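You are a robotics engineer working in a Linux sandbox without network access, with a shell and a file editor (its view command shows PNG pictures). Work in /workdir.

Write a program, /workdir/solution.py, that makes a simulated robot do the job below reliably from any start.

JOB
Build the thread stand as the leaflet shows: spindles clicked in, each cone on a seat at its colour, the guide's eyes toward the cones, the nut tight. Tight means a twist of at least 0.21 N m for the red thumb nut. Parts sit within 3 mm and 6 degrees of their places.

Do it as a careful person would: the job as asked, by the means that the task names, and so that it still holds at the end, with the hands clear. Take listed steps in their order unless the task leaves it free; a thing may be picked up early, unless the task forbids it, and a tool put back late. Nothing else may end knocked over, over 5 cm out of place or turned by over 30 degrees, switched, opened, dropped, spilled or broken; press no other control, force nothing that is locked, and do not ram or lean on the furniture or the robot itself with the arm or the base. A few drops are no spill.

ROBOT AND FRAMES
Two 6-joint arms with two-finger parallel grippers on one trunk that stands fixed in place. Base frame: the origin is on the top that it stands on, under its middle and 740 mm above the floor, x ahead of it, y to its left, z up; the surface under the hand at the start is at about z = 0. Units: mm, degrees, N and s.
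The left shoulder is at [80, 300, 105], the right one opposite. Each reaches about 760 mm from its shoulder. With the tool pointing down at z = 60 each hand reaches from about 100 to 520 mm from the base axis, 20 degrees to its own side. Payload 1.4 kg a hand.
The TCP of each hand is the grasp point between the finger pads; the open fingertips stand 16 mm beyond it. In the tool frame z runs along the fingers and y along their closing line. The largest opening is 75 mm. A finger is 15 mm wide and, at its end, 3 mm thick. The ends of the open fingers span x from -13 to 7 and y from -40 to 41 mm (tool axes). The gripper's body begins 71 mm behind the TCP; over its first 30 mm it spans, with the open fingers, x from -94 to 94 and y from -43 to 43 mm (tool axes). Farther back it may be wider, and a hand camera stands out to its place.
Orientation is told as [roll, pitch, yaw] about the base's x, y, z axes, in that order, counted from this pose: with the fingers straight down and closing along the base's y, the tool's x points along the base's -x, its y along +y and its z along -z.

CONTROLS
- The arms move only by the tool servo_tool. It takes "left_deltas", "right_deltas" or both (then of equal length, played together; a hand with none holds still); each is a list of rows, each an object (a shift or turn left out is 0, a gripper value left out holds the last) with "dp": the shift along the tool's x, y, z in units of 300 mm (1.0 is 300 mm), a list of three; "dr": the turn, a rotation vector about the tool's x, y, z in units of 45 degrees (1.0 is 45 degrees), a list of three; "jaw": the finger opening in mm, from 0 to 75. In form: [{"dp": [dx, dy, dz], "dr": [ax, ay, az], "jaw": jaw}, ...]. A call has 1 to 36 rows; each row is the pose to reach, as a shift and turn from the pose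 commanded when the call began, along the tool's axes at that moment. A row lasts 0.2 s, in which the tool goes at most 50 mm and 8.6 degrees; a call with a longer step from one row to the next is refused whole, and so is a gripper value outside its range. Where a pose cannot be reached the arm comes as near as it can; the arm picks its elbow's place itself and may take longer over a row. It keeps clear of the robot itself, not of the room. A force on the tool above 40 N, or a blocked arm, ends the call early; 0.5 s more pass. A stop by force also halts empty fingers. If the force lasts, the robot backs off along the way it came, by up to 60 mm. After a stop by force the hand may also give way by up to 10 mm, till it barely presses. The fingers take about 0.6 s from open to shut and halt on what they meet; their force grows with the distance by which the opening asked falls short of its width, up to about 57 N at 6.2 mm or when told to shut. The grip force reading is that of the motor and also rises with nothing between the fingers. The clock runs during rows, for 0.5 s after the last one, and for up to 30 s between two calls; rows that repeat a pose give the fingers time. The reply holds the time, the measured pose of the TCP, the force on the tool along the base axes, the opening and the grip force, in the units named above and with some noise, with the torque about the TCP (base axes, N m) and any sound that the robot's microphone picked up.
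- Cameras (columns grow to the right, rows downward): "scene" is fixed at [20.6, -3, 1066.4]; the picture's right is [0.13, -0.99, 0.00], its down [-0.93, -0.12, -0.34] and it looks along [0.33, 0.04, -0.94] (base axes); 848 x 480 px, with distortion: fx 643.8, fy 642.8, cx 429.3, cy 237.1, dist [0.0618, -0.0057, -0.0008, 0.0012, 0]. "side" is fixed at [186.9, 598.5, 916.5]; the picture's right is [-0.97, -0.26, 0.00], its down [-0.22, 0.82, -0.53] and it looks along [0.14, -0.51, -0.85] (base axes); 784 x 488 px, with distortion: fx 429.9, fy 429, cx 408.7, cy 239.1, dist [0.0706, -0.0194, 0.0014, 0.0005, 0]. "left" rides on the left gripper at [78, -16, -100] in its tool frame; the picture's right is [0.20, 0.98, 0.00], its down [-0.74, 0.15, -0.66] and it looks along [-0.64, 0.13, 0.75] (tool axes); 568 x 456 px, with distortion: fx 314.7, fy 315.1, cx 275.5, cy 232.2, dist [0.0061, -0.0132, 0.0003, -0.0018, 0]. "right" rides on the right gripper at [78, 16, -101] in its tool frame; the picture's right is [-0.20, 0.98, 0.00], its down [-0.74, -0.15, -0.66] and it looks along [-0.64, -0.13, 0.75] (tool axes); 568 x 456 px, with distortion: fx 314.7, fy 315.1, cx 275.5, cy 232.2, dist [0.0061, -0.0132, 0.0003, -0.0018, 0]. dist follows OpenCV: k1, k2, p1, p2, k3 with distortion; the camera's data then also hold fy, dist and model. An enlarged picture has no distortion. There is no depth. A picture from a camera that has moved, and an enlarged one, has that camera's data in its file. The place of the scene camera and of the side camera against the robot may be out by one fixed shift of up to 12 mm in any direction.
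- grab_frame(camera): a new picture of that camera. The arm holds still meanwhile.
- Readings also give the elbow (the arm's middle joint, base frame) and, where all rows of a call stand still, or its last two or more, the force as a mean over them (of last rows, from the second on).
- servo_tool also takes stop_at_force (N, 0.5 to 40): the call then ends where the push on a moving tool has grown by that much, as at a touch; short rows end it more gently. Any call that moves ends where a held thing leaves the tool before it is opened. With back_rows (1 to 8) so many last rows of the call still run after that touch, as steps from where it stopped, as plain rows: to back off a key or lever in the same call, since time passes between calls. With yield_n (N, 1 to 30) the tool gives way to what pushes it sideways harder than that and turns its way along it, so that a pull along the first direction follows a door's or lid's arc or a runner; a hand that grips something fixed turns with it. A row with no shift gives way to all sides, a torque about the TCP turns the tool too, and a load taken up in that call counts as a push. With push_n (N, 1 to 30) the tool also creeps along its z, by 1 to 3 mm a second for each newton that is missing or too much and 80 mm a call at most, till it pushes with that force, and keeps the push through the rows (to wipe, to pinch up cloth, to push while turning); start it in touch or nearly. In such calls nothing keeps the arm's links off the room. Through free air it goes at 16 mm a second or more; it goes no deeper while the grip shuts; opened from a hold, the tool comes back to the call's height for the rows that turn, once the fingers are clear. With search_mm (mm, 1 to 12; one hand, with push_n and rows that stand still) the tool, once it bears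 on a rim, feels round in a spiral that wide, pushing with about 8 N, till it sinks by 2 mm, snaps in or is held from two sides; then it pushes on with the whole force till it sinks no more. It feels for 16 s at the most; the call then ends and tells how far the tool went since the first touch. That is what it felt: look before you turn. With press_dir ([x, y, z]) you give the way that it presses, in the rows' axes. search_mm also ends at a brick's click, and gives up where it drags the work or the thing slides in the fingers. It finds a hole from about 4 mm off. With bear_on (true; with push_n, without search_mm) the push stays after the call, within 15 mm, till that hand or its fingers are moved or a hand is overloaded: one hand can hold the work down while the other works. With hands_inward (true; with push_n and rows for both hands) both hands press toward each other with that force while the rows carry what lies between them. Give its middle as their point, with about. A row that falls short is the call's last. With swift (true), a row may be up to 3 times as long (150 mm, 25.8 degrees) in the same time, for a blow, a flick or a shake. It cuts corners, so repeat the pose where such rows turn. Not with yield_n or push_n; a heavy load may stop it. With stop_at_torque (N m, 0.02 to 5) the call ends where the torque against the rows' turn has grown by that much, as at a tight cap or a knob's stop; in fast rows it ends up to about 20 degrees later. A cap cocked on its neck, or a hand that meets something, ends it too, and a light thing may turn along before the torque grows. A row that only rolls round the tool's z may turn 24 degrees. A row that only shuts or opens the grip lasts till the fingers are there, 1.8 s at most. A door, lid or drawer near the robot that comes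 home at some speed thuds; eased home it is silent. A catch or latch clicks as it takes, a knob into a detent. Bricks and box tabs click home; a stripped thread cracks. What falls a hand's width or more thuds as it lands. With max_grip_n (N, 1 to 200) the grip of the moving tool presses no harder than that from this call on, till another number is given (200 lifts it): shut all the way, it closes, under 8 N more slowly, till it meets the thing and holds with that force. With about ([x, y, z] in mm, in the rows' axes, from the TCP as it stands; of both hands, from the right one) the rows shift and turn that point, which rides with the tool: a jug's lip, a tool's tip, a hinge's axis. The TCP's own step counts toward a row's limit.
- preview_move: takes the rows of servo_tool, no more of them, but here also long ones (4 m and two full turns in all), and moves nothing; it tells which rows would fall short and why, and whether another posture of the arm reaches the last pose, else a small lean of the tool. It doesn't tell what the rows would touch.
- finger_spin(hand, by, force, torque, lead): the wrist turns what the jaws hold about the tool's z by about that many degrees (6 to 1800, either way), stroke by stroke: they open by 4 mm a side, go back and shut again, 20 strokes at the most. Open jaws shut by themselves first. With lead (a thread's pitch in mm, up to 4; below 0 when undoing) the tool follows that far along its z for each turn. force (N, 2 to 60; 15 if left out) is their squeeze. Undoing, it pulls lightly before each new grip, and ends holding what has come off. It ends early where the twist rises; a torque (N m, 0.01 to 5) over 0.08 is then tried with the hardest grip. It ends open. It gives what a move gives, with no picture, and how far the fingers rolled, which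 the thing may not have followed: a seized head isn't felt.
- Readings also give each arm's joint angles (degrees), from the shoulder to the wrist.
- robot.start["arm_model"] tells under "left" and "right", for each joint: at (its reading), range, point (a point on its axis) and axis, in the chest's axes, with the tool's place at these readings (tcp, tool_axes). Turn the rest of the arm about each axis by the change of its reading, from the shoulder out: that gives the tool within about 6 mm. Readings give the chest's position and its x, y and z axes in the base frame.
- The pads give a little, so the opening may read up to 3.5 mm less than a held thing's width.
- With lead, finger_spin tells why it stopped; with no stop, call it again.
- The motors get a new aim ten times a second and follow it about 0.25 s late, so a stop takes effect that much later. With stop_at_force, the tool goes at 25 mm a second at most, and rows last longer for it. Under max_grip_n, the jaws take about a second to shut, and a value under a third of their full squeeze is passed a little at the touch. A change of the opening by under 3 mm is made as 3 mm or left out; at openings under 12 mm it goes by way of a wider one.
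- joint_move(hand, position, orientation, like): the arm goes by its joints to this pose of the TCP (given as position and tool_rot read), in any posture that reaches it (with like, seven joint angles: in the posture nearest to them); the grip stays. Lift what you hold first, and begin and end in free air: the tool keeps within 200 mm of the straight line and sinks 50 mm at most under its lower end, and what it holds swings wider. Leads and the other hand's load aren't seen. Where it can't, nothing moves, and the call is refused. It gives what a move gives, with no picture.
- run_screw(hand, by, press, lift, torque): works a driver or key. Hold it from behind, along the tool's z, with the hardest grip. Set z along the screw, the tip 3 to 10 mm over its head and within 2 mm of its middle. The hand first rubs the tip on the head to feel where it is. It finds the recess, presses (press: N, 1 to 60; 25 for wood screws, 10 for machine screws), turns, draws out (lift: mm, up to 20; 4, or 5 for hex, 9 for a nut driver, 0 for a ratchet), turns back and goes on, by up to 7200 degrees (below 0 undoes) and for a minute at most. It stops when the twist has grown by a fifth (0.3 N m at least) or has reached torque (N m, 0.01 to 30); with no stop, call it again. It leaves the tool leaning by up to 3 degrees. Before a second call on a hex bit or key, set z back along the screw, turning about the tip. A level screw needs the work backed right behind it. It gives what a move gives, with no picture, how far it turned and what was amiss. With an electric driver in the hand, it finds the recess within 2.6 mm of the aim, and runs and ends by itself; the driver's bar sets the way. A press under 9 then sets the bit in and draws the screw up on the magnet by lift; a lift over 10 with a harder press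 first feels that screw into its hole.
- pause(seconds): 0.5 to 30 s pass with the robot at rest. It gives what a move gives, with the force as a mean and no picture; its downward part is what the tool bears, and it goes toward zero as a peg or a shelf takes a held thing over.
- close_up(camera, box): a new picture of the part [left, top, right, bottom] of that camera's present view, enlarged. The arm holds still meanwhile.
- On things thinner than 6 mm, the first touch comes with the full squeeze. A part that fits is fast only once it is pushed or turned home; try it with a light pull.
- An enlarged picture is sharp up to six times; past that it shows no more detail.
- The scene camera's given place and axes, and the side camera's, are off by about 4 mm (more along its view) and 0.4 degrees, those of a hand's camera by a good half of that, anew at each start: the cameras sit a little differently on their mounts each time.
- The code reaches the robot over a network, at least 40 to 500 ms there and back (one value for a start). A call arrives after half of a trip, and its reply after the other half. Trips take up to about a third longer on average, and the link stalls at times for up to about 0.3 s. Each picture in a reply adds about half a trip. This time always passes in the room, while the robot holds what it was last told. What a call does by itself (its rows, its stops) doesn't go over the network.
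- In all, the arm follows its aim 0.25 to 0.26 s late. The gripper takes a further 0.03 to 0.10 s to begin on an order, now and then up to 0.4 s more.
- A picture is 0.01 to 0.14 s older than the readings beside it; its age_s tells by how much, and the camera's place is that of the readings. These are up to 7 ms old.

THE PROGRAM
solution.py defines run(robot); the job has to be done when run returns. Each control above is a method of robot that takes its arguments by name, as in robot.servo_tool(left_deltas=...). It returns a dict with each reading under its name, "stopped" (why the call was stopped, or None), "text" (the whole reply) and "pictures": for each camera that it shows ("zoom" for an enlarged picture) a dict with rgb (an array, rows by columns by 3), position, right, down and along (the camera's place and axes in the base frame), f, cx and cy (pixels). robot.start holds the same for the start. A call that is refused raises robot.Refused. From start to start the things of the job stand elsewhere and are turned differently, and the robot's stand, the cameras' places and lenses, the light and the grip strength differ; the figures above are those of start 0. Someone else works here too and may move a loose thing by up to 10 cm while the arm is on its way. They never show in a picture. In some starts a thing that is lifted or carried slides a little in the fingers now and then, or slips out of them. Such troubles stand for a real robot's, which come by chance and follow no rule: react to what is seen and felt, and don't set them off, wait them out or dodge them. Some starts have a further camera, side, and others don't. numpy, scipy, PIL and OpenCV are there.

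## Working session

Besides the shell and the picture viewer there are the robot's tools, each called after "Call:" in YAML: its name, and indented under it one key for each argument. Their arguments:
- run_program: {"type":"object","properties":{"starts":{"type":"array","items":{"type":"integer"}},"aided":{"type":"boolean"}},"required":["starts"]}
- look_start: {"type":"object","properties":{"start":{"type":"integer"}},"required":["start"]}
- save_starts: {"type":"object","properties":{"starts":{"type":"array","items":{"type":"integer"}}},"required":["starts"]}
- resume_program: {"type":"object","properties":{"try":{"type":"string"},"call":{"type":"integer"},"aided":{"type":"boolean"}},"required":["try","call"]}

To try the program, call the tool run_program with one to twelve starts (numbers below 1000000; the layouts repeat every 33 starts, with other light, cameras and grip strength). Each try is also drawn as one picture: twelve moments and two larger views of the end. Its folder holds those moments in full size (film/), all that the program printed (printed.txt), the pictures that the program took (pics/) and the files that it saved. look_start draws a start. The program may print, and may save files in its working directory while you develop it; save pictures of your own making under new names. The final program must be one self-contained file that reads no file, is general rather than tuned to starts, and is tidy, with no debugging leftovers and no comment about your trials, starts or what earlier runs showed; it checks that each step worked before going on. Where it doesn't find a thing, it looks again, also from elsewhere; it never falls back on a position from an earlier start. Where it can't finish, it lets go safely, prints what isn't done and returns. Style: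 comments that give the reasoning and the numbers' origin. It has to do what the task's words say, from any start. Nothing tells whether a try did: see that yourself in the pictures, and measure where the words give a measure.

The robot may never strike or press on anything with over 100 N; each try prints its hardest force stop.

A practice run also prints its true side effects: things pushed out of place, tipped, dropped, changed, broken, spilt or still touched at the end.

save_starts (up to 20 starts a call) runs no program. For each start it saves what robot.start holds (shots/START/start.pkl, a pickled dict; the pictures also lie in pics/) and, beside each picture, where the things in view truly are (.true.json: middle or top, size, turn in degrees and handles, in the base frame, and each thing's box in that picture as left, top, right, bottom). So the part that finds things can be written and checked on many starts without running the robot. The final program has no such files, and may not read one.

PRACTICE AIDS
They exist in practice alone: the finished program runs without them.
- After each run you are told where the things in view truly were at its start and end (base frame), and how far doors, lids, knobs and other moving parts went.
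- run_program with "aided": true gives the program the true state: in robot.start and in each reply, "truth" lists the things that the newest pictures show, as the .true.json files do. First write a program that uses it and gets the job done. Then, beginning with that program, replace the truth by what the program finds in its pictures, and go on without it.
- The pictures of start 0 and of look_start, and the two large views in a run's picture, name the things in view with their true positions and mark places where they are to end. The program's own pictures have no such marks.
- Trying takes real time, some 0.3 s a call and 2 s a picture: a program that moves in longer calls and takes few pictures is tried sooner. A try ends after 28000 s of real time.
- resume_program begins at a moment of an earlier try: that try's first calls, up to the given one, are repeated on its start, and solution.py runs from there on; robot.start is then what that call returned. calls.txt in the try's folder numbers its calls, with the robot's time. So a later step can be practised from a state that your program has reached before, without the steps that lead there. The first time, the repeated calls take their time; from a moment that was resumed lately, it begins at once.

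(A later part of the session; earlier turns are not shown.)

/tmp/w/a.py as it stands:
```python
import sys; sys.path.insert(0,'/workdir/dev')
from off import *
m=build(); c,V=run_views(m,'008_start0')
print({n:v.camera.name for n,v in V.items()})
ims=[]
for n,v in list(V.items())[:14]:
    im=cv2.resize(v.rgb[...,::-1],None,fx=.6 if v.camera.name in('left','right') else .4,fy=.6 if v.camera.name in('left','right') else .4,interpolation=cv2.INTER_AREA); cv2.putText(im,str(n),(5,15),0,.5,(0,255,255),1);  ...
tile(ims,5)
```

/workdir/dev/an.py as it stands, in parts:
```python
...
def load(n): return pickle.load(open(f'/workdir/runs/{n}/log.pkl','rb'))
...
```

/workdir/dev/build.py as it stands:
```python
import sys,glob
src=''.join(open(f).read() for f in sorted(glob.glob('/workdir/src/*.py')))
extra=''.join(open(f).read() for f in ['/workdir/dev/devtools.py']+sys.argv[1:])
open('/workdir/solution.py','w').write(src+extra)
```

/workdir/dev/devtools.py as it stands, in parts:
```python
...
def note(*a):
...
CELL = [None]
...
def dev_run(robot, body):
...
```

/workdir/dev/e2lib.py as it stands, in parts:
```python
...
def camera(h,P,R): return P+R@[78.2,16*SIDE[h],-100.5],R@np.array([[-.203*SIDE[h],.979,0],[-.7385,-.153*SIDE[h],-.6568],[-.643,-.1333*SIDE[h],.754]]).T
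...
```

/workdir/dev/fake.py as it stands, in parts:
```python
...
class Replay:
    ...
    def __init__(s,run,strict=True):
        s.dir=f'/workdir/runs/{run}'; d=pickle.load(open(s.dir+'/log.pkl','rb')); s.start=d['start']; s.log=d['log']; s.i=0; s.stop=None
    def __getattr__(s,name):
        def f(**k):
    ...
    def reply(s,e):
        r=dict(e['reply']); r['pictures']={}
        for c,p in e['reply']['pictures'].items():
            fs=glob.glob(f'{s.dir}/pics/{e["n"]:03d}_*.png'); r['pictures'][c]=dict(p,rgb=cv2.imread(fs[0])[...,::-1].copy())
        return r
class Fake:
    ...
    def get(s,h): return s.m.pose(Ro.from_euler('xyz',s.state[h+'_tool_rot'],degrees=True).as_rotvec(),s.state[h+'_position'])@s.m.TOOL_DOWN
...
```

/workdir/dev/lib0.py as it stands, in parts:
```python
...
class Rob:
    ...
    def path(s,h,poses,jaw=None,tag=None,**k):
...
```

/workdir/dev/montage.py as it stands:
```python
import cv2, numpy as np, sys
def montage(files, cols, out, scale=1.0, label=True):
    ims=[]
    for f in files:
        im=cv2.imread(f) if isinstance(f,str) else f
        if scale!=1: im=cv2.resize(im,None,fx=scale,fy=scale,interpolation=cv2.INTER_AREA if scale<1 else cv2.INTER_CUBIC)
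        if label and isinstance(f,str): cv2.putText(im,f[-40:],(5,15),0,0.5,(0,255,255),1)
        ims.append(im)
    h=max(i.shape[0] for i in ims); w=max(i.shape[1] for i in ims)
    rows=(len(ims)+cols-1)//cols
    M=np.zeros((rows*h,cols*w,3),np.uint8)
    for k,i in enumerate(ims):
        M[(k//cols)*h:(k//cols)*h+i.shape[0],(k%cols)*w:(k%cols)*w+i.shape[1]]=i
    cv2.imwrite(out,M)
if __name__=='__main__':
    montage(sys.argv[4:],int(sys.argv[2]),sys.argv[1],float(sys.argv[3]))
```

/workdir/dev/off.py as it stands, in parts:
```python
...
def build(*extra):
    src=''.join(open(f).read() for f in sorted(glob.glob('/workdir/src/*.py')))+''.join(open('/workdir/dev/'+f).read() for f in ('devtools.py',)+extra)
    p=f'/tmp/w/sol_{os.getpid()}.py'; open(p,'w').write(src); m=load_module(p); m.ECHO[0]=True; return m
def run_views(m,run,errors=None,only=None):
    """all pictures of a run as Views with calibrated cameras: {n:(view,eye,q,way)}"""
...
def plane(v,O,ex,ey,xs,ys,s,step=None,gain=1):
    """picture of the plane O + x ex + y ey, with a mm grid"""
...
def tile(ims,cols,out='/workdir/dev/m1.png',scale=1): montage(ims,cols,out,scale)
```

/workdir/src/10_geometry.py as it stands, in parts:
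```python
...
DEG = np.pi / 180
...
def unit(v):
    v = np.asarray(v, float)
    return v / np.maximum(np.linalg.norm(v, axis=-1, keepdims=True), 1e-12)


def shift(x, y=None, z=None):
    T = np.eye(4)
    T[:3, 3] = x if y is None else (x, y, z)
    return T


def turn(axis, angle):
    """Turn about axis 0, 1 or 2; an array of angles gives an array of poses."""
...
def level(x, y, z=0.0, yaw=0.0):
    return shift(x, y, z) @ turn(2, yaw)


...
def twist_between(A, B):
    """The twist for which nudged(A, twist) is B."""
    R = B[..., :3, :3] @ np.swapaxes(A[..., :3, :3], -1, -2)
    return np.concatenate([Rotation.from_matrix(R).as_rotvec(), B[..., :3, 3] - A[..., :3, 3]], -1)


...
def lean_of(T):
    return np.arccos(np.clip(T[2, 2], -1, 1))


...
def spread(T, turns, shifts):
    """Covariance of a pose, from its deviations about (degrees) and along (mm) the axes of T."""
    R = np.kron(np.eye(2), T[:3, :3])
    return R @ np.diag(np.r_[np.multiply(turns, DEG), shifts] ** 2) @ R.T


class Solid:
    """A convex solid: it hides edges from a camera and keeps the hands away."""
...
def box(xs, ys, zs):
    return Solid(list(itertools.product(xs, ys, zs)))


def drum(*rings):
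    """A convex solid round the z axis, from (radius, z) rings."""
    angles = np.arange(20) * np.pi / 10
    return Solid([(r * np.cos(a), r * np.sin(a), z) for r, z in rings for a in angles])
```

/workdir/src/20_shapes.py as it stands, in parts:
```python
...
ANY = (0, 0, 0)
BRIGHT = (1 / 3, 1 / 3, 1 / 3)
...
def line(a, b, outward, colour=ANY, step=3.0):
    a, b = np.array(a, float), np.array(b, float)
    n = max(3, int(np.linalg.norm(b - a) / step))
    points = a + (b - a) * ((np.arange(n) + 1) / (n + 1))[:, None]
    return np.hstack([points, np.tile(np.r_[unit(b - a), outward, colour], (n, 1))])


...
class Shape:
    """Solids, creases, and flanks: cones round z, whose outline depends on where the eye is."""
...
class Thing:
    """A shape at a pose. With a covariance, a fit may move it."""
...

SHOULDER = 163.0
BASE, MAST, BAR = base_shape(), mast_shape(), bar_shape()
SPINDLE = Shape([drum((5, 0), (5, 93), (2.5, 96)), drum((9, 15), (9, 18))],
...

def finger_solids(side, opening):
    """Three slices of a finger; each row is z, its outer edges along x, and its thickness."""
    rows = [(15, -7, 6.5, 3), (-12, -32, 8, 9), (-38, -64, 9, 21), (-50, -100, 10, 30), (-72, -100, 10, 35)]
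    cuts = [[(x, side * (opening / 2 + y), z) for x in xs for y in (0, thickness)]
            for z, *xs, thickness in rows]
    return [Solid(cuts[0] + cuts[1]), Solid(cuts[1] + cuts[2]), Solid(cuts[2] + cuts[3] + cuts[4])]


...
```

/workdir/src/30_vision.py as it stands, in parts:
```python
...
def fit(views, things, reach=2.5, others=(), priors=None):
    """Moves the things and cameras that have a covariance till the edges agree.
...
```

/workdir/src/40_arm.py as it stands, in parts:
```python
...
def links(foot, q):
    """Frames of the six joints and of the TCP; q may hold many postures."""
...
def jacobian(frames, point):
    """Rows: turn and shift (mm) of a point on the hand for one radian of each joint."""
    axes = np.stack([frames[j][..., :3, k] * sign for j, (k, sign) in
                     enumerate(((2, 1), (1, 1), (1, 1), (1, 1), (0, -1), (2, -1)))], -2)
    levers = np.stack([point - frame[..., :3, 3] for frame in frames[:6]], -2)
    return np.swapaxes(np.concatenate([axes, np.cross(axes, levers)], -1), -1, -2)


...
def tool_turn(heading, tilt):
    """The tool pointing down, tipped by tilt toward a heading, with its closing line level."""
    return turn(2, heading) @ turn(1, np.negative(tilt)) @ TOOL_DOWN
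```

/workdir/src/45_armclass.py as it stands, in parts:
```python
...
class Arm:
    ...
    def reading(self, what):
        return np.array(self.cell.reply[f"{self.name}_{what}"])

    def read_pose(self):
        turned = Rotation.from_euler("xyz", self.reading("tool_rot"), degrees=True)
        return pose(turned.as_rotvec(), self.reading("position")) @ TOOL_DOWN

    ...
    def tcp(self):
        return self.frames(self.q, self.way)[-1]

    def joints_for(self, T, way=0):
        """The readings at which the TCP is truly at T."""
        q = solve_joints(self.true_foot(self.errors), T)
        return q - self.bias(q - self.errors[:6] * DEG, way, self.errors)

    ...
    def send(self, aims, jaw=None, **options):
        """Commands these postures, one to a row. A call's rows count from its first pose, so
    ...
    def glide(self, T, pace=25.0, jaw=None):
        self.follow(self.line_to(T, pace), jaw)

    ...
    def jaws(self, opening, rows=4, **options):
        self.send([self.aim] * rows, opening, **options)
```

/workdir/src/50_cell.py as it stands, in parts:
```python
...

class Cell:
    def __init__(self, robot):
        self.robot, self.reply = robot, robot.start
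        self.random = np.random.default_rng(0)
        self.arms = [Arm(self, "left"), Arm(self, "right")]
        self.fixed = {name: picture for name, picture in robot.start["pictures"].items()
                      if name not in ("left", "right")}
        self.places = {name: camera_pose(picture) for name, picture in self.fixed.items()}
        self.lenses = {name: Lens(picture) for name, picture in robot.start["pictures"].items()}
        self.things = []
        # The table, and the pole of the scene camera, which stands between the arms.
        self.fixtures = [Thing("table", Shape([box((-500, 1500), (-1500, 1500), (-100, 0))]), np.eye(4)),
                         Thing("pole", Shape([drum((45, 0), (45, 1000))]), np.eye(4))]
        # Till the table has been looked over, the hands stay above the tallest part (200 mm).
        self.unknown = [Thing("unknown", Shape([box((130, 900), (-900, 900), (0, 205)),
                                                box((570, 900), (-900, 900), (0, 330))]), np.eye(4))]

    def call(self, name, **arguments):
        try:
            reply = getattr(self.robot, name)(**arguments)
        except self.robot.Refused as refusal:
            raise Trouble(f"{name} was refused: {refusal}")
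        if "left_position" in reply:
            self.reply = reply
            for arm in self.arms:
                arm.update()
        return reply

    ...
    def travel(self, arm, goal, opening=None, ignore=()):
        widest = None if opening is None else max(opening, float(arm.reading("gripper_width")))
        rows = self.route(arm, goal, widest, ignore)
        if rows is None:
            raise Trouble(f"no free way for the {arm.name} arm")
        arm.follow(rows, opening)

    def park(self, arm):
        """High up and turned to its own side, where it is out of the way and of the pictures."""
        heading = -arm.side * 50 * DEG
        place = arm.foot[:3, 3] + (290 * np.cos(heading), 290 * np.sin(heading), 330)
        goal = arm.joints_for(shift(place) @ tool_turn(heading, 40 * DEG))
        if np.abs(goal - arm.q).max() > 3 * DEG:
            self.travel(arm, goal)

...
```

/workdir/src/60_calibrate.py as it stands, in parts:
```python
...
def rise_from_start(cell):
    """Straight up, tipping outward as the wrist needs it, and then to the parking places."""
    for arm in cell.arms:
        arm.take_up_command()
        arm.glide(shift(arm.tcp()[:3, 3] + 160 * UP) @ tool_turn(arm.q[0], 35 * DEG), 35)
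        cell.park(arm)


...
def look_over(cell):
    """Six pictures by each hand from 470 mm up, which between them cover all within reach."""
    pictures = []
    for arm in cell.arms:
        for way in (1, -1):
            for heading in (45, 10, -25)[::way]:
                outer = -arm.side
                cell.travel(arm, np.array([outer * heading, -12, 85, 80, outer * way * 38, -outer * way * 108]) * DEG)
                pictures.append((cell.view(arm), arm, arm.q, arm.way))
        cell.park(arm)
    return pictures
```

```bash
cd /workdir; python3 - <<'E'
s=open('dev/fake.py').read()
s=s.replace("s.i=0; s.stop=None","s.i=0; s.stop=None\n        fs=sorted((f for f in glob.glob(s.dir+'/pics/*.png') if '/000_' not in f),key=lambda f:int(os.path.basename(f).split('_')[0])); s.files=dict(zip([e['n'] for e in s.log if e.get('reply',{}).get('pictures')],fs))")
s=s.replace("""fs=glob.glob(f'{s.dir}/pics/{e["n"]:03d}_*.png'); r['pictures'][c]=dict(p,rgb=cv2.imread(fs[0])""","""r['pictures'][c]=dict(p,rgb=cv2.imread(s.files[e['n']])""")
open('dev/fake.py','w').write(s)
E
python3 /tmp/w/a.py
```

```text
{7: 'scene', 8: 'side', 11: 'left', 13: 'left', 15: 'left', 19: 'left', 21: 'left', 23: 'left', 28: 'right', 30: 'right', 32: 'right', 36: 'right', 38: 'right', 40: 'right', 44: 'left', 48: 'left', 51: 'left', 53: 'left', 58: 'right', 61: 'right', 64: 'right', 67: 'right', 73: 'left', 75: 'left', 78: 'left', 81: 'left', 84: 'left', 89: 'right', 92: 'right', 94: 'right', 97: 'right', 100: 'right'}
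```

View /workdir/dev/m1.png

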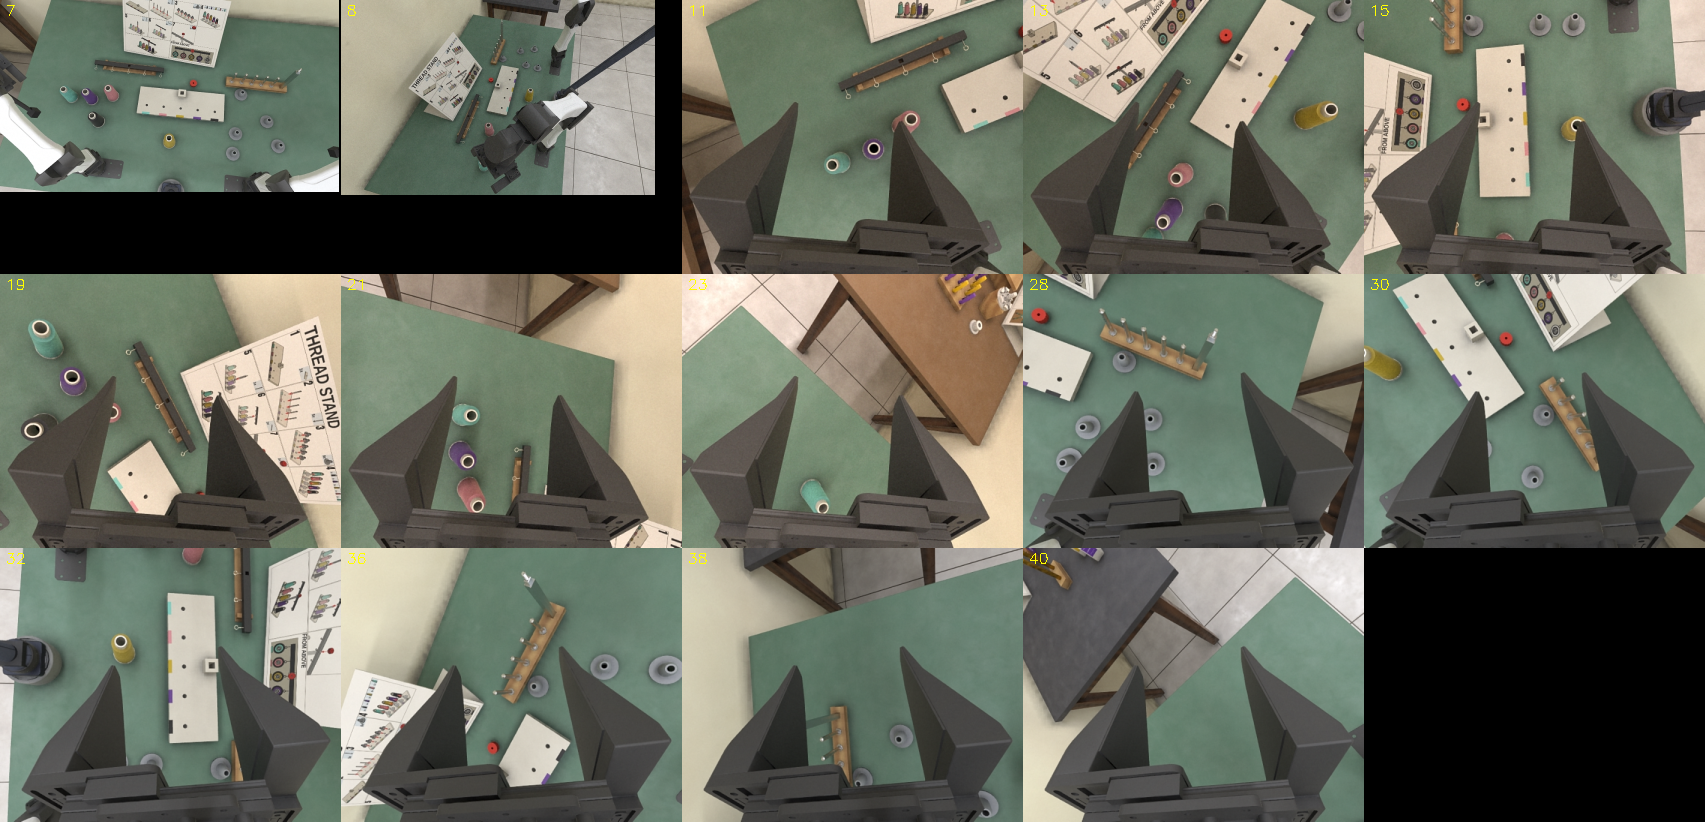

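```bash
cd /workdir; cat > /tmp/w/a.py <<'E'
import sys; sys.path.insert(0,'/workdir/dev')
from off import *
m=build(); c,V=run_views(m,'008_start0'); D=m.DEG
def ray(v,u):
    d=np.r_[(np.array(u)-v.lens.centre)/v.lens.focal,1]; return v.camera.T[:3,3],m.unit(v.camera.T[:3,:3]@d)
def hit(v,u,z=0):
    o,d=ray(v,u); return o+d*(z-o[2])/d[2]
print(hit(V[19],(180/.6,98/.6)),hit(V[30],((1552-1364)/.6,(350-274)/.6)))
a=np.array([580,285,0.]); b=np.array([548,-122,0.]); ex=m.unit(b-a); back=np.cross(m.UP,ex); ims=[]
for lean in(15,):
  for n in(19,13,36,64,75,8):
    ey=np.cos(lean*D)*m.UP+np.sin(lean*D)*back
    ims.append(plane(V[n],(a+b)/2,ex,ey,(-260,260),(-40,420),.9,20))
for n in(19,11): ims.append(plane(V[n],(0,0,0),(0,-1,0),(1,0,0),(-430,-70),(430,560),1.3,10))
for n in(28,): ims.append(plane(V[n],(0,0,24),(0,-1,0),(1,0,0),(150,480),(430,560),1.4,10))
tile(ims,3)
E
python3 /tmp/w/a.py
```

```text
[586.32 294.11   0.  ] [ 553.66 -121.36    0.  ]
```

View /workdir/dev/m1.png

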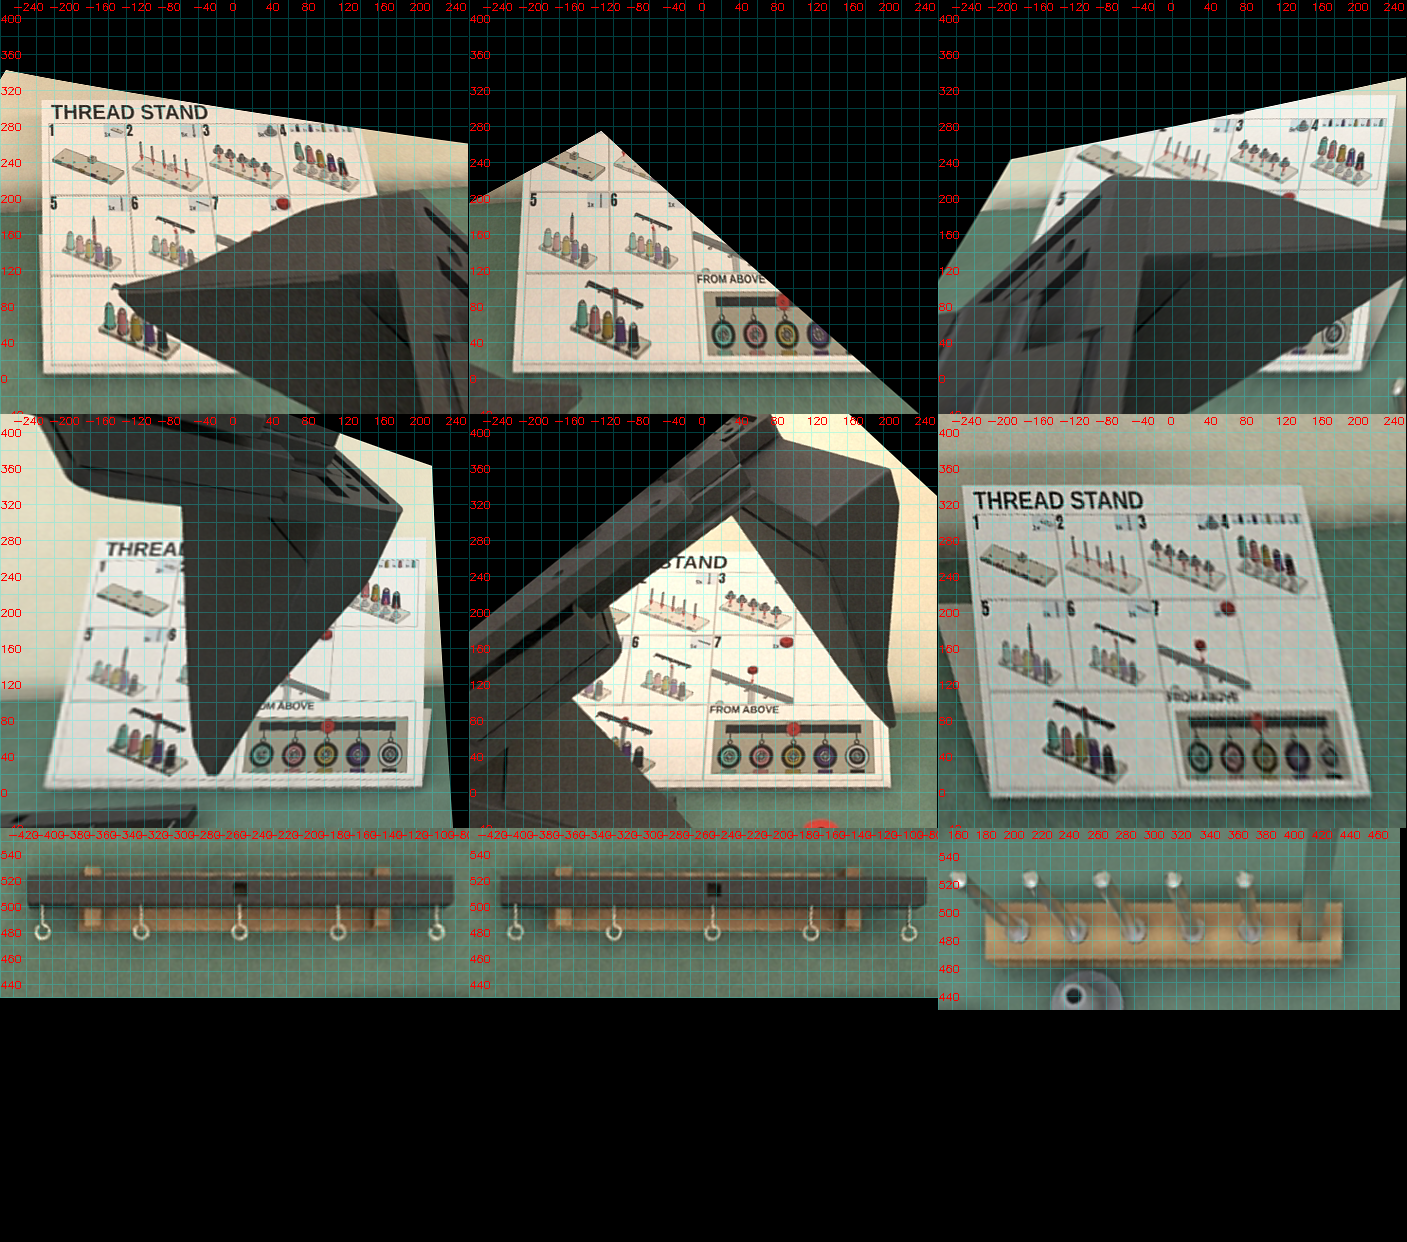

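```bash
cd /workdir; cat > /tmp/w/a.py <<'E'
import sys; sys.path.insert(0,'/workdir/dev')
from off import *
m=build(); c,V=run_views(m,'008_start0'); D=m.DEG
vs=[V[n] for n in(11,13,15,19,28,30,32,36,44,51,53,58,61,64,73,75,89,92,97)]
a=np.array([586,294,0.]); b=np.array([553.6,-121.4,0.]); yaw=np.arctan2(*(b-a)[1::-1])
best=[]
for lean in(24,27,30,33,36):
  for H in (300,315,330,345,360):
    S=m.Shape([m.box((-210,210),(0,1),(0,H))],[m.line((-210,0,0),(210,0,0),(0,0,-1),m.BRIGHT,8),m.line((-210,0,0),(-210,0,H),(-1,0,0),m.ANY,8),m.line((210,0,0),(210,0,H),(1,0,0),m.ANY,8),m.line((-210,0,H),(210,0,H),(0,0,1),m.ANY,8)])
    t=m.Thing('l',S,m.level(*(a+b)/2,yaw)@m.turn(0,-lean*D)); t.cov=m.spread(t.T,(2,1,1),(5,5,3)); m.fit(vs,[t],10); best.append((t.support,lean,H,t.T))
best.sort(key=lambda x:-x[0])
for s,l,H,T in best[:4]: print(s,l,H,T[:3,3],m.lean_of(T)/D)
T=best[0][3]
tile([plane(V[n],T[:3,3],T[:3,0],T[:3,2],(-260,260),(-40,400),.9,20) for n in(19,36,64)],3)
E
python3 /tmp/w/a.py
```

```text
0.9673768308921438 30 300 [566.26  82.95   5.92] 29.76820182264791
0.966711051930759 27 300 [566.26  82.95   5.92] 29.764228170123086
0.9647137150466045 24 300 [566.27  82.95   5.9 ] 29.755229017324243
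0.8237733241188666 30 345 [566.29  82.99   5.61] 29.795206184247757
```

View /workdir/dev/m1.png

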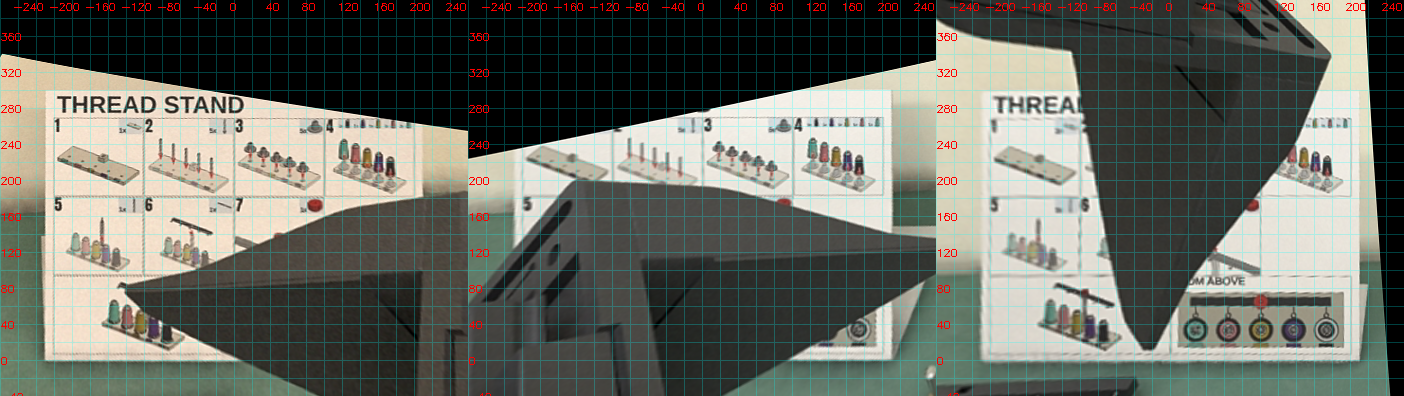

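```bash
cd /workdir; python3 - <<'E'
s=open('src/20_shapes.py').read()
s=s.replace('''

def finger_solids(''','''LEAFLET = leaflet_shape()


def finger_solids(''')
s=s.replace('''SHOULDER = 163.0
''','''def leaflet_shape():
    """A card of 420 x 300 mm that leans back by 30 degrees, with its prop behind it."""
    foot, top = np.array([0, 0, 6]), np.array([0, 150, 266])
    ends = np.array([(-210, 0, 0), (210, 0, 0)])
    solid = Solid([end + corner for end in ends for corner in ((0, 0, 0), foot, top, (0, 165, 0))])
    return Shape([solid], [line(*(ends + foot), (0, -1, -2), BRIGHT, 8), line(*(ends + top), top, ANY, 8),
                           *(line(end + foot, end + top, unit(end), ANY, 8) for end in ends)])


SHOULDER = 163.0
''')
open('src/20_shapes.py','w').write(s)
s=open('src/50_cell.py').read()
old=s[s.index('        # Till the table has been'):s.index('    def call(self')]
new='''        self.unknown = [canopy(205, True)]

'''
s=s.replace(old,new)
s=s.replace('''class Cell:''','''def canopy(height, with_leaflet=False):
    """Room to keep out of where it is not known what stands there: the table up to some height,
    and the strip beyond the arms' reach in which a leaflet may lean."""
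    solids = [box((130, 900), (-900, 900), (0, height))]
    if with_leaflet:
        solids.append(Solid([(x, y, z) for y in (-900, 900) for x, z in ((510, 0), (670, 280), (900, 280), (900, 0))]))
    return Thing("canopy", Shape(solids), np.eye(4))


class Cell:''')
s=s.replace("Shape([drum((45, 0), (45, 1000))])","Shape([drum((65, 0), (65, 70)), drum((40, 0), (40, 1000))])")
open('src/50_cell.py','w').write(s)
s=open('src/60_calibrate.py').read()
s=s.replace('''        for way in (1, -1):
            for heading in (45, 10, -25)[::way]:
''','''        for way, headings in ((1, (55, 15, -25)), (-1, (-50, -20, 10))):
            for heading in headings:
''')
open('src/60_calibrate.py','w').write(s)
E
cat > dev/x2.py <<'E'
def body(robot):
    cell = CELL[0] = Cell(robot); rise_from_start(cell); cell.unknown = []
    arm = cell.arms[1]; data = []
    for place, tilt in (((330, -540), 10), ((200, -560), 0)):
        h = np.arctan2(place[1] + 300, place[0] - 60)
        T = shift(*place, 50) @ tool_turn(h, tilt * DEG)
        cell.travel(arm, arm.joints_for(shift(0, 0, 80) @ T)); arm.jaws(0); arm.glide(T)
        for z in range(4, 80, 4):
            arm.send([arm.joints_for(shift(0, 0, -z) @ T)] * 2)
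            gap = arm.tcp()[2, 3] - (50 - z)
            if gap > 16: break
        q0 = arm.q; J = jacobian(links(arm.foot, q0), links(arm.foot, q0)[-1][:3, 3] + 14 * arm.tcp()[:3, 2])[3:] / 1000
        K = np.array([80, 80, 80, 40, 10, 10.])
        for F in [(0, 0, -5), (0, 0, -10), (0, 0, -15), (0, 0, -20), (0, 0, -25), (4, 0, -25), (-4, 0, -25), (0, 4, -25), (0, -4, -25), (0, 0, -25), (0, 0, -15), (0, 0, -5)]:
            goal = q0 + J.T @ np.array(F) / K
            arm.send(list(np.linspace(arm.aim, goal, 4)[1:]) + [goal] * 3)
            f = arm.reading('mean force') if arm.name + '_mean force' in cell.reply else None
            data.append((arm.q, arm.aim, arm.reading('contact_force'), arm.reading('wrist_torque'), f))
            note(F, 'lag', (arm.aim - arm.q) / DEG, 'F', arm.reading('contact_force'), f, 'M', arm.reading('wrist_torque'), twist_between(links(arm.foot, q0)[-1], arm.read_pose()))
        arm.glide(shift(0, 0, 80) @ T)
    pickle.dump(data, open('k.pkl', 'wb')); cell.park(arm)
def run(robot): dev_run(robot, body)
E
python3 dev/build.py dev/x2.py
```

```text
(no output)
```

Call:
run_program:
  starts: [0]
  aided: true

```text
start 0: the program ran to its end; ended at 117 s after 67 calls; force stops 0; side effects: none; picture: runs/009_start0/film.png
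truly, at the start (base frame, mm): thread stand base middle [357.0, 2.0, 20.0], turned -89.0 degrees; grey cone seat middle [178.0, -227.0, 17.0], turned 94.0 degrees; teal thread cone middle [331.0, 472.0, 50.0], turned -114.0 degrees; grey cone seat middle [260.0, -235.0, 17.0], turned -137.0 degrees; pink thread cone middle [358.0, 299.0, 50.0], turned -67.0 degrees; grey cone seat middle [232.0, -405.0, 17.0], turned 169.0 degrees; yellow thread cone middle [191.0, 31.0, 50.0], turned 11.0 degrees; grey cone seat middle [435.0, -250.0, 17.0], turned 90.0 degrees; purple thread cone middle [332.0, 385.0, 50.0], turned 79.0 degrees; grey cone seat middle [328.0, -360.0, 17.0], turned 111.0 degrees; black thread cone middle [240.0, 336.0, 50.0], turned -149.0 degrees; square mast middle [485.0, -415.0, 104.0], turned -90.0 degrees; thread guide bar middle [487.0, 250.0, 20.0], turned -90.0 degrees; steel spindle middle [485.0, -205.0, 57.0], turned 90.0 degrees; steel spindle middle [485.0, -247.0, 57.0], turned 90.0 degrees; steel spindle middle [485.0, -289.0, 57.0], turned 90.0 degrees
truly, at the end (base frame, mm): thread stand base middle [357.0, 2.0, 20.0], turned -89.0 degrees; grey cone seat middle [178.0, -227.0, 17.0], turned 94.0 degrees; teal thread cone middle [331.0, 472.0, 50.0], turned -114.0 degrees; grey cone seat middle [260.0, -235.0, 17.0], turned -137.0 degrees; pink thread cone middle [358.0, 299.0, 50.0], turned -67.0 degrees; grey cone seat middle [232.0, -405.0, 17.0], turned 169.0 degrees; yellow thread cone middle [191.0, 31.0, 50.0], turned 11.0 degrees; grey cone seat middle [435.0, -250.0, 17.0], turned 90.0 degrees; purple thread cone middle [332.0, 385.0, 50.0], turned 79.0 degrees; grey cone seat middle [328.0, -360.0, 17.0], turned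 111.0 degrees; black thread cone middle [240.0, 336.0, 50.0], turned -149.0 degrees; square mast middle [485.0, -415.0, 104.0], turned -90.0 degrees; thread guide bar middle [487.0, 250.0, 20.0], turned -90.0 degrees; steel spindle middle [485.0, -205.0, 57.0], turned 90.0 degrees; steel spindle middle [485.0, -247.0, 57.0], turned 90.0 degrees; steel spindle middle [485.0, -289.0, 57.0], turned 90.0 degrees
calls 67 clock 117 real 66 cpu 0
```

```bash
cd /workdir; cut -c1-220 $(ls -d runs/* | tail -1)/notes.txt
```

```text
[24] (0, 0, -5) lag [-0.05  1.39  0.7   0.2  -0.14 -0.15] F [-2.3  0.   5.3] [-1.59  0.92  5.61] M [-0.03 -0.08  0.02] rot[-0.14 -0.01 -0.12] mm[-0.1  0.2  0.1]
[25] (0, 0, -10) lag [ 0.03  2.54  1.67  0.08 -0.03 -0.07] F [-2.5  3.1  9.6] [-2.94  1.92  9.52] M [-0.05 -0.06  0.02] rot[ 0.07  0.07 -0.1 ] mm[-0.6  0.3 -0.2]
[26] (0, 0, -15) lag [ 0.14  3.74  2.53  0.12  0.06 -0.05] F [ 0.2  0.6 14.4] [-1.23  0.74 14.88] M [-0.05  0.   -0.01] rot[ 0.21  0.08 -0.18] mm[-1.1  0.2 -0.6]
[27] (0, 0, -20) lag [ 0.05  4.95  3.35  0.18  0.03 -0.14] F [-1.5  0.6 18.7] [-1.52  0.86 19.14] M [-0.03 -0.09 -0.02] rot[ 0.27  0.16 -0.18] mm[-1.   0.9 -1.1]
[28] (0, 0, -25) lag [ 0.    6.17  4.17  0.24  0.01 -0.18] F [-1.9  1.5 24. ] [-1.57  1.01 24.07] M [-0.01 -0.14  0.01] rot[ 0.34  0.23 -0.18] mm[-1.1  1.4 -1.6]
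[29] (4, 0, -25) lag [ 0.65  5.84  3.56 -0.79 -2.53  0.53] F [-4.6 -0.3 22.7] [-4.79  0.58 22.61] M [-0.09 -0.1  -0.01] rot[ 0.42  0.03 -0.04] mm[ 0.2  1.5 -1.7]
[30] (-4, 0, -25) lag [-0.4   6.3   4.68  1.16  2.58 -0.75] F [ 2.3  0.9 24.8] [ 1.98  0.61 25.36] M [-0.02 -0.08 -0.03] rot[ 0.53  0.74 -0.42] mm[-4.5  1.  -3.1]
[31] (0, 4, -25) lag [ 0.71  6.25  4.59  1.18 -2.77  0.6 ] F [-3.2 -1.1 24.1] [-2.75 -1.74 24.85] M [-0.14 -0.13 -0.04] rot[ 0.82  0.34 -0.02] mm[-1.5  3.6 -3.3]
[32] (0, -4, -25) lag [-0.52  5.9   3.69 -0.85  2.73 -0.78] F [-2.5  4.2 23.2] [-1.6   4.34 22.83] M [ 0.06 -0.18 -0.03] rot[ 0.05  0.49 -0.36] mm[-2.7 -1.1 -1.3]
[33] (0, 0, -25) lag [ 0.11  6.13  3.94  0.21  0.03 -0.08] F [ 0.8  1.3 23.8] [ 0.02  0.03 24.64] M [-0.04 -0.02  0.01] rot[ 0.54  0.46 -0.18] mm[-2.7  1.9 -2.8]
[34] (0, 0, -15) lag [ 0.07  3.59  2.73 -0.03 -0.04 -0.02] F [-0.4  0.8 15.3] [-1.28  1.02 15.3 ] M [-0.09 -0.03  0.01] rot[ 0.2   0.22 -0.1 ] mm[-0.8  0.1 -0.7]
[35] (0, 0, -5) lag [-0.05  1.23  0.92 -0.05 -0.12 -0.04] F [-0.9  0.7  5.6] [-1.4   0.46  6.02] M [-0.03 -0.06  0.05] rot[-0.01  0.14 -0.02] mm[-0.2  0.2  0. ]
[54] (0, 0, -5) lag [ 0.09  1.1   0.7  -0.36 -0.02 -0.01] F [-0.6  2.6  4.6] [-0.81  1.36  4.24] M [-0.07  0.   -0.02] rot[ 0.   0.  -0.1] mm[-0.5  0.   0.5]
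[55] (0, 0, -10) lag [ 0.01  2.11  1.33 -0.55 -0.04  0.01] F [-0.1 -0.9  8.7] [-0.03 -0.4   8.93] M [ 0.   -0.03  0.  ] rot[0. 0. 0.] mm[-0.2  0.3  0.2]
[56] (0, 0, -15) lag [ 0.06  2.97  2.13 -0.86  0.04 -0.03] F [-0.4  0.  12.9] [-0.66  0.56 12.89] M [-0.01 -0.05  0.01] rot[ 0.14 -0.04 -0.1 ] mm[-0.1  0.2 -0.2]
[57] (0, 0, -20) lag [ 0.06  3.9   2.82 -1.14  0.02 -0.02] F [ 0.2  0.5 17.4] [-0.11 -0.4  17.34] M [-0.02 -0.05 -0.03] rot[ 0.22  0.01 -0.1 ] mm[-0.2  0.4 -0.6]
[58] (0, 0, -25) lag [ 0.08  4.66  3.77 -1.7   0.    0.  ] F [-0.4  0.1 22.1] [-0.53 -0.05 21.74] M [-0.03 -0.09  0.01] rot[ 0.49  0.15 -0.1 ] mm[-0.4  0.5 -0.8]
[59] (4, 0, -25) lag [ 0.71  4.48  3.35 -2.3  -3.34  0.86] F [-3.6 -0.4 20.6] [-4.42 -0.39 19.95] M [-0.08 -0.03  0.01] rot[ 0.54 -0.16  0.01] mm[ 1.3  0.7 -0.9]
[60] (-4, 0, -25) lag [-0.43  4.81  4.11 -1.17  3.34 -0.84] F [ 2.9 -0.8 22.1] [ 3.67 -1.08 22.21] M [ 0.07 -0.15 -0.05] rot[ 0.61  0.55 -0.3 ] mm[-3.1  0.8 -1.1]
[61] (0, 4, -25) lag [ 0.34  4.89  4.36 -0.48 -1.75  0.44] F [ 0.3 -2.8 22.4] [-0.03 -3.17 22.79] M [-0.04  0.01 -0.01] rot[0.93 0.16 0.01] mm[-0.2  3.  -1.9]
[62] (0, -4, -25) lag [-0.15  4.37  2.99 -3.05  1.66 -0.4 ] F [ 0.1  2.3 20.1] [ 0.57  1.85 19.44] M [ 0.02 -0.11 -0.07] rot[ 0.35  0.41 -0.2 ] mm[-1.9 -0.6 -0.6]
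[63] (0, 0, -25) lag [-0.02  4.59  3.78 -1.73 -0.1   0.  ] F [ 2.  -2.8 21.6] [ 0.59 -2.26 22.09] M [ 0.03 -0.03 -0.02] rot[0.53 0.28 0.  ] mm[-0.3  0.8 -1.1]
[64] (0, 0, -15) lag [-0.    2.65  2.51 -1.22 -0.06  0.01] F [ 0.8 -1.3 14.4] [ 0.77 -2.06 14.41] M [ 0.01 -0.04  0.  ] rot[ 0.35  0.19 -0.  ] mm[-0.   0.  -0.2]
[65] (0, 0, -5) lag [-0.02  0.76  1.14 -0.76 -0.12 -0.01] F [ 0.3 -0.8  5.6] [ 0.44 -1.02  5.46] M [-0.02 -0.04 -0.01] rot[ 0.22  0.23 -0.  ] mm[-0.1 -0.2  0.6]
```

```bash
cd /workdir; cat > /tmp/w/a.py <<'E'
import sys; sys.path.insert(0,'/workdir/dev')
from off import *
m=build(); D=m.DEG; d=pickle.load(open('runs/009_start0/k.pkl','rb')); foot=m.shift(60,-300,0)
lag=np.array([a-q for q,a,*_ in d]); tau=[]
for q,a,F,M,f in d:
    fr=m.links(foot,q); J=m.jacobian(fr,fr[-1][:3,3]); tau.append(-(J[:3].T@M+J[3:].T@f/1000))
tau=np.array(tau)
for j in range(6):
    p=np.polyfit(lag[:,j],tau[:,j],1); print(j,p,np.std(np.polyval(p,lag[:,j])-tau[:,j]))
E
python3 /tmp/w/a.py; python3 - <<'E'
import pickle
L=pickle.load(open('/workdir/runs/009_start0/log.pkl','rb'))['log']
print(L[30]['reply']['text']); print(L[30]['reply'].keys())
E
```

```text
0 [90.11  0.03] 0.10814884406998693
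1 [76.27  0.06] 0.34115325524977586
2 [76.86 -0.34] 0.3928625045758243
3 [15.24 -0.22] 0.26043140025940514
4 [10.12 -0.03] 0.042291191928999106
5 [10.79  0.01] 0.028381832176324593
clock: 53.6
left_position: [245.7, 520.9, 337.4]
left_tool_rot: [-0.2, -41.6, 50.1]
left_contact_force: [0.7, 0.7, -0.6]
left_mean force: [0.76, -0.18, -0.6]
left_wrist_torque: [0.04, 0.0, 0.07]
left_gripper_width: 74.9
left_gripper_force: 0.0
left_joint angles: [-50.0, -7.6, 0.0, 66.0, 80.1, 89.9, 0.1]
left_elbow: [49.9, 288.2, 367.2]
right_position: [333.0, -541.6, 12.7]
right_tool_rot: [0.3, -11.0, -41.6]
right_contact_force: [-3.2, -1.1, 24.1]
right_mean force: [-2.75, -1.74, 24.85]
right_wrist_torque: [-0.14, -0.13, -0.04]
right_gripper_width: 0.0
right_gripper_force: 37.9
right_joint angles: [-41.6, 23.7, 0.0, 100.9, 44.3, 89.7, 0.0]
right_elbow: [154.2, -383.8, 347.0]
right joints allow a turn about the tool's z of: [120.0, -120.0]
chest position: [-0.0, 0.1, 105.0]
chest axes: [[1.0, 0.0, 0.0003], [0.0, 1.0, -0.0005], [-0.0003, 0.0005, 1.0]]
dict_keys(['stopped', 'text', 'clock', 'left_position', 'left_tool_rot', 'left_contact_force', 'left_mean force', 'left_wrist_torque', 'left_gripper_width', 'left_gripper_force', 'left_joint angles', 'left_elbow', 'right_position', 'right_tool_rot', 'right_contact_force', 'right_mean force', 'right_wrist_torque', 'right_gripper_width', 'right_gripper_force', 'right_joint angles', 'right_elbow', "right joints allow a turn about the tool's z of", 'chest position', 'chest axes', 'truth', 'pictures'])
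```

```bash
cd /workdir; cat >> /tmp/w/a.py <<'E'
print(np.c_[lag[:,3]/D,tau[:,3]].T)
for sl in(slice(0,12),slice(12,24)): print(np.polyfit(lag[sl,3],tau[sl,3],1))
# quasi-static check: true force from the three stiff joints only
for k,(q,a,F,M,f) in enumerate(d):
    fr=m.links(foot,q); J=m.jacobian(fr,fr[-1][:3,3]+fr[-1][:3,2]*14)[3:]/1000
    Ft=np.linalg.solve(J[:,:3].T,80*lag[k,:3])
    if k in(4,5,6,7,8,16,17,18,19,20): print(k,Ft,'tau4',(J.T@Ft)[3].round(2),'lag4',(lag[k,3]/D).round(2),'read',tau[k,3].round(2))
E
python3 /tmp/w/a.py | tail -16
```

```text
4 [10.12 -0.03] 0.042291191928999106
5 [10.79  0.01] 0.028381832176324593
[[ 0.2   0.08  0.12  0.18  0.24 -0.79  1.16  1.18 -0.85  0.21 -0.03 -0.05 -0.36 -0.55 -0.86 -1.14 -1.7  -2.3  -1.17 -0.48 -3.05 -1.73 -1.22 -0.76]
 [-0.32 -0.72 -0.23 -0.24 -0.23 -0.73  0.39  0.04 -0.81  0.12 -0.24 -0.23 -0.48 -0.24 -0.65 -0.55 -0.84 -1.11 -0.25 -0.24 -1.06 -0.34 -0.03  0.09]]
[28.11 -0.33]
[19.51 -0.04]
4 [  0.5   -0.44 -24.87] tau4 0.01 lag4 0.24 read -0.23
5 [  3.58   0.11 -24.09] tau4 -0.49 lag4 -0.79 read -0.73
6 [ -2.15  -0.1  -24.92] tau4 0.52 lag4 1.16 read 0.39
7 [  0.83   2.89 -24.73] tau4 0.47 lag4 1.18 read 0.04
8 [  0.26  -2.89 -24.2 ] tau4 -0.38 lag4 -0.85 read -0.81
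16 [ -0.99   2.63 -22.1 ] tau4 -0.15 lag4 -1.7 read -0.84
17 [  2.27   2.7  -21.68] tau4 -0.51 lag4 -2.3 read -1.11
18 [ -3.61   2.57 -22.53] tau4 0.1 lag4 -1.17 read -0.25
19 [ -0.95   5.15 -22.58] tau4 0.35 lag4 -0.48 read -0.24
20 [ -0.57  -0.44 -21.68] tau4 -0.88 lag4 -3.05 read -1.06
```

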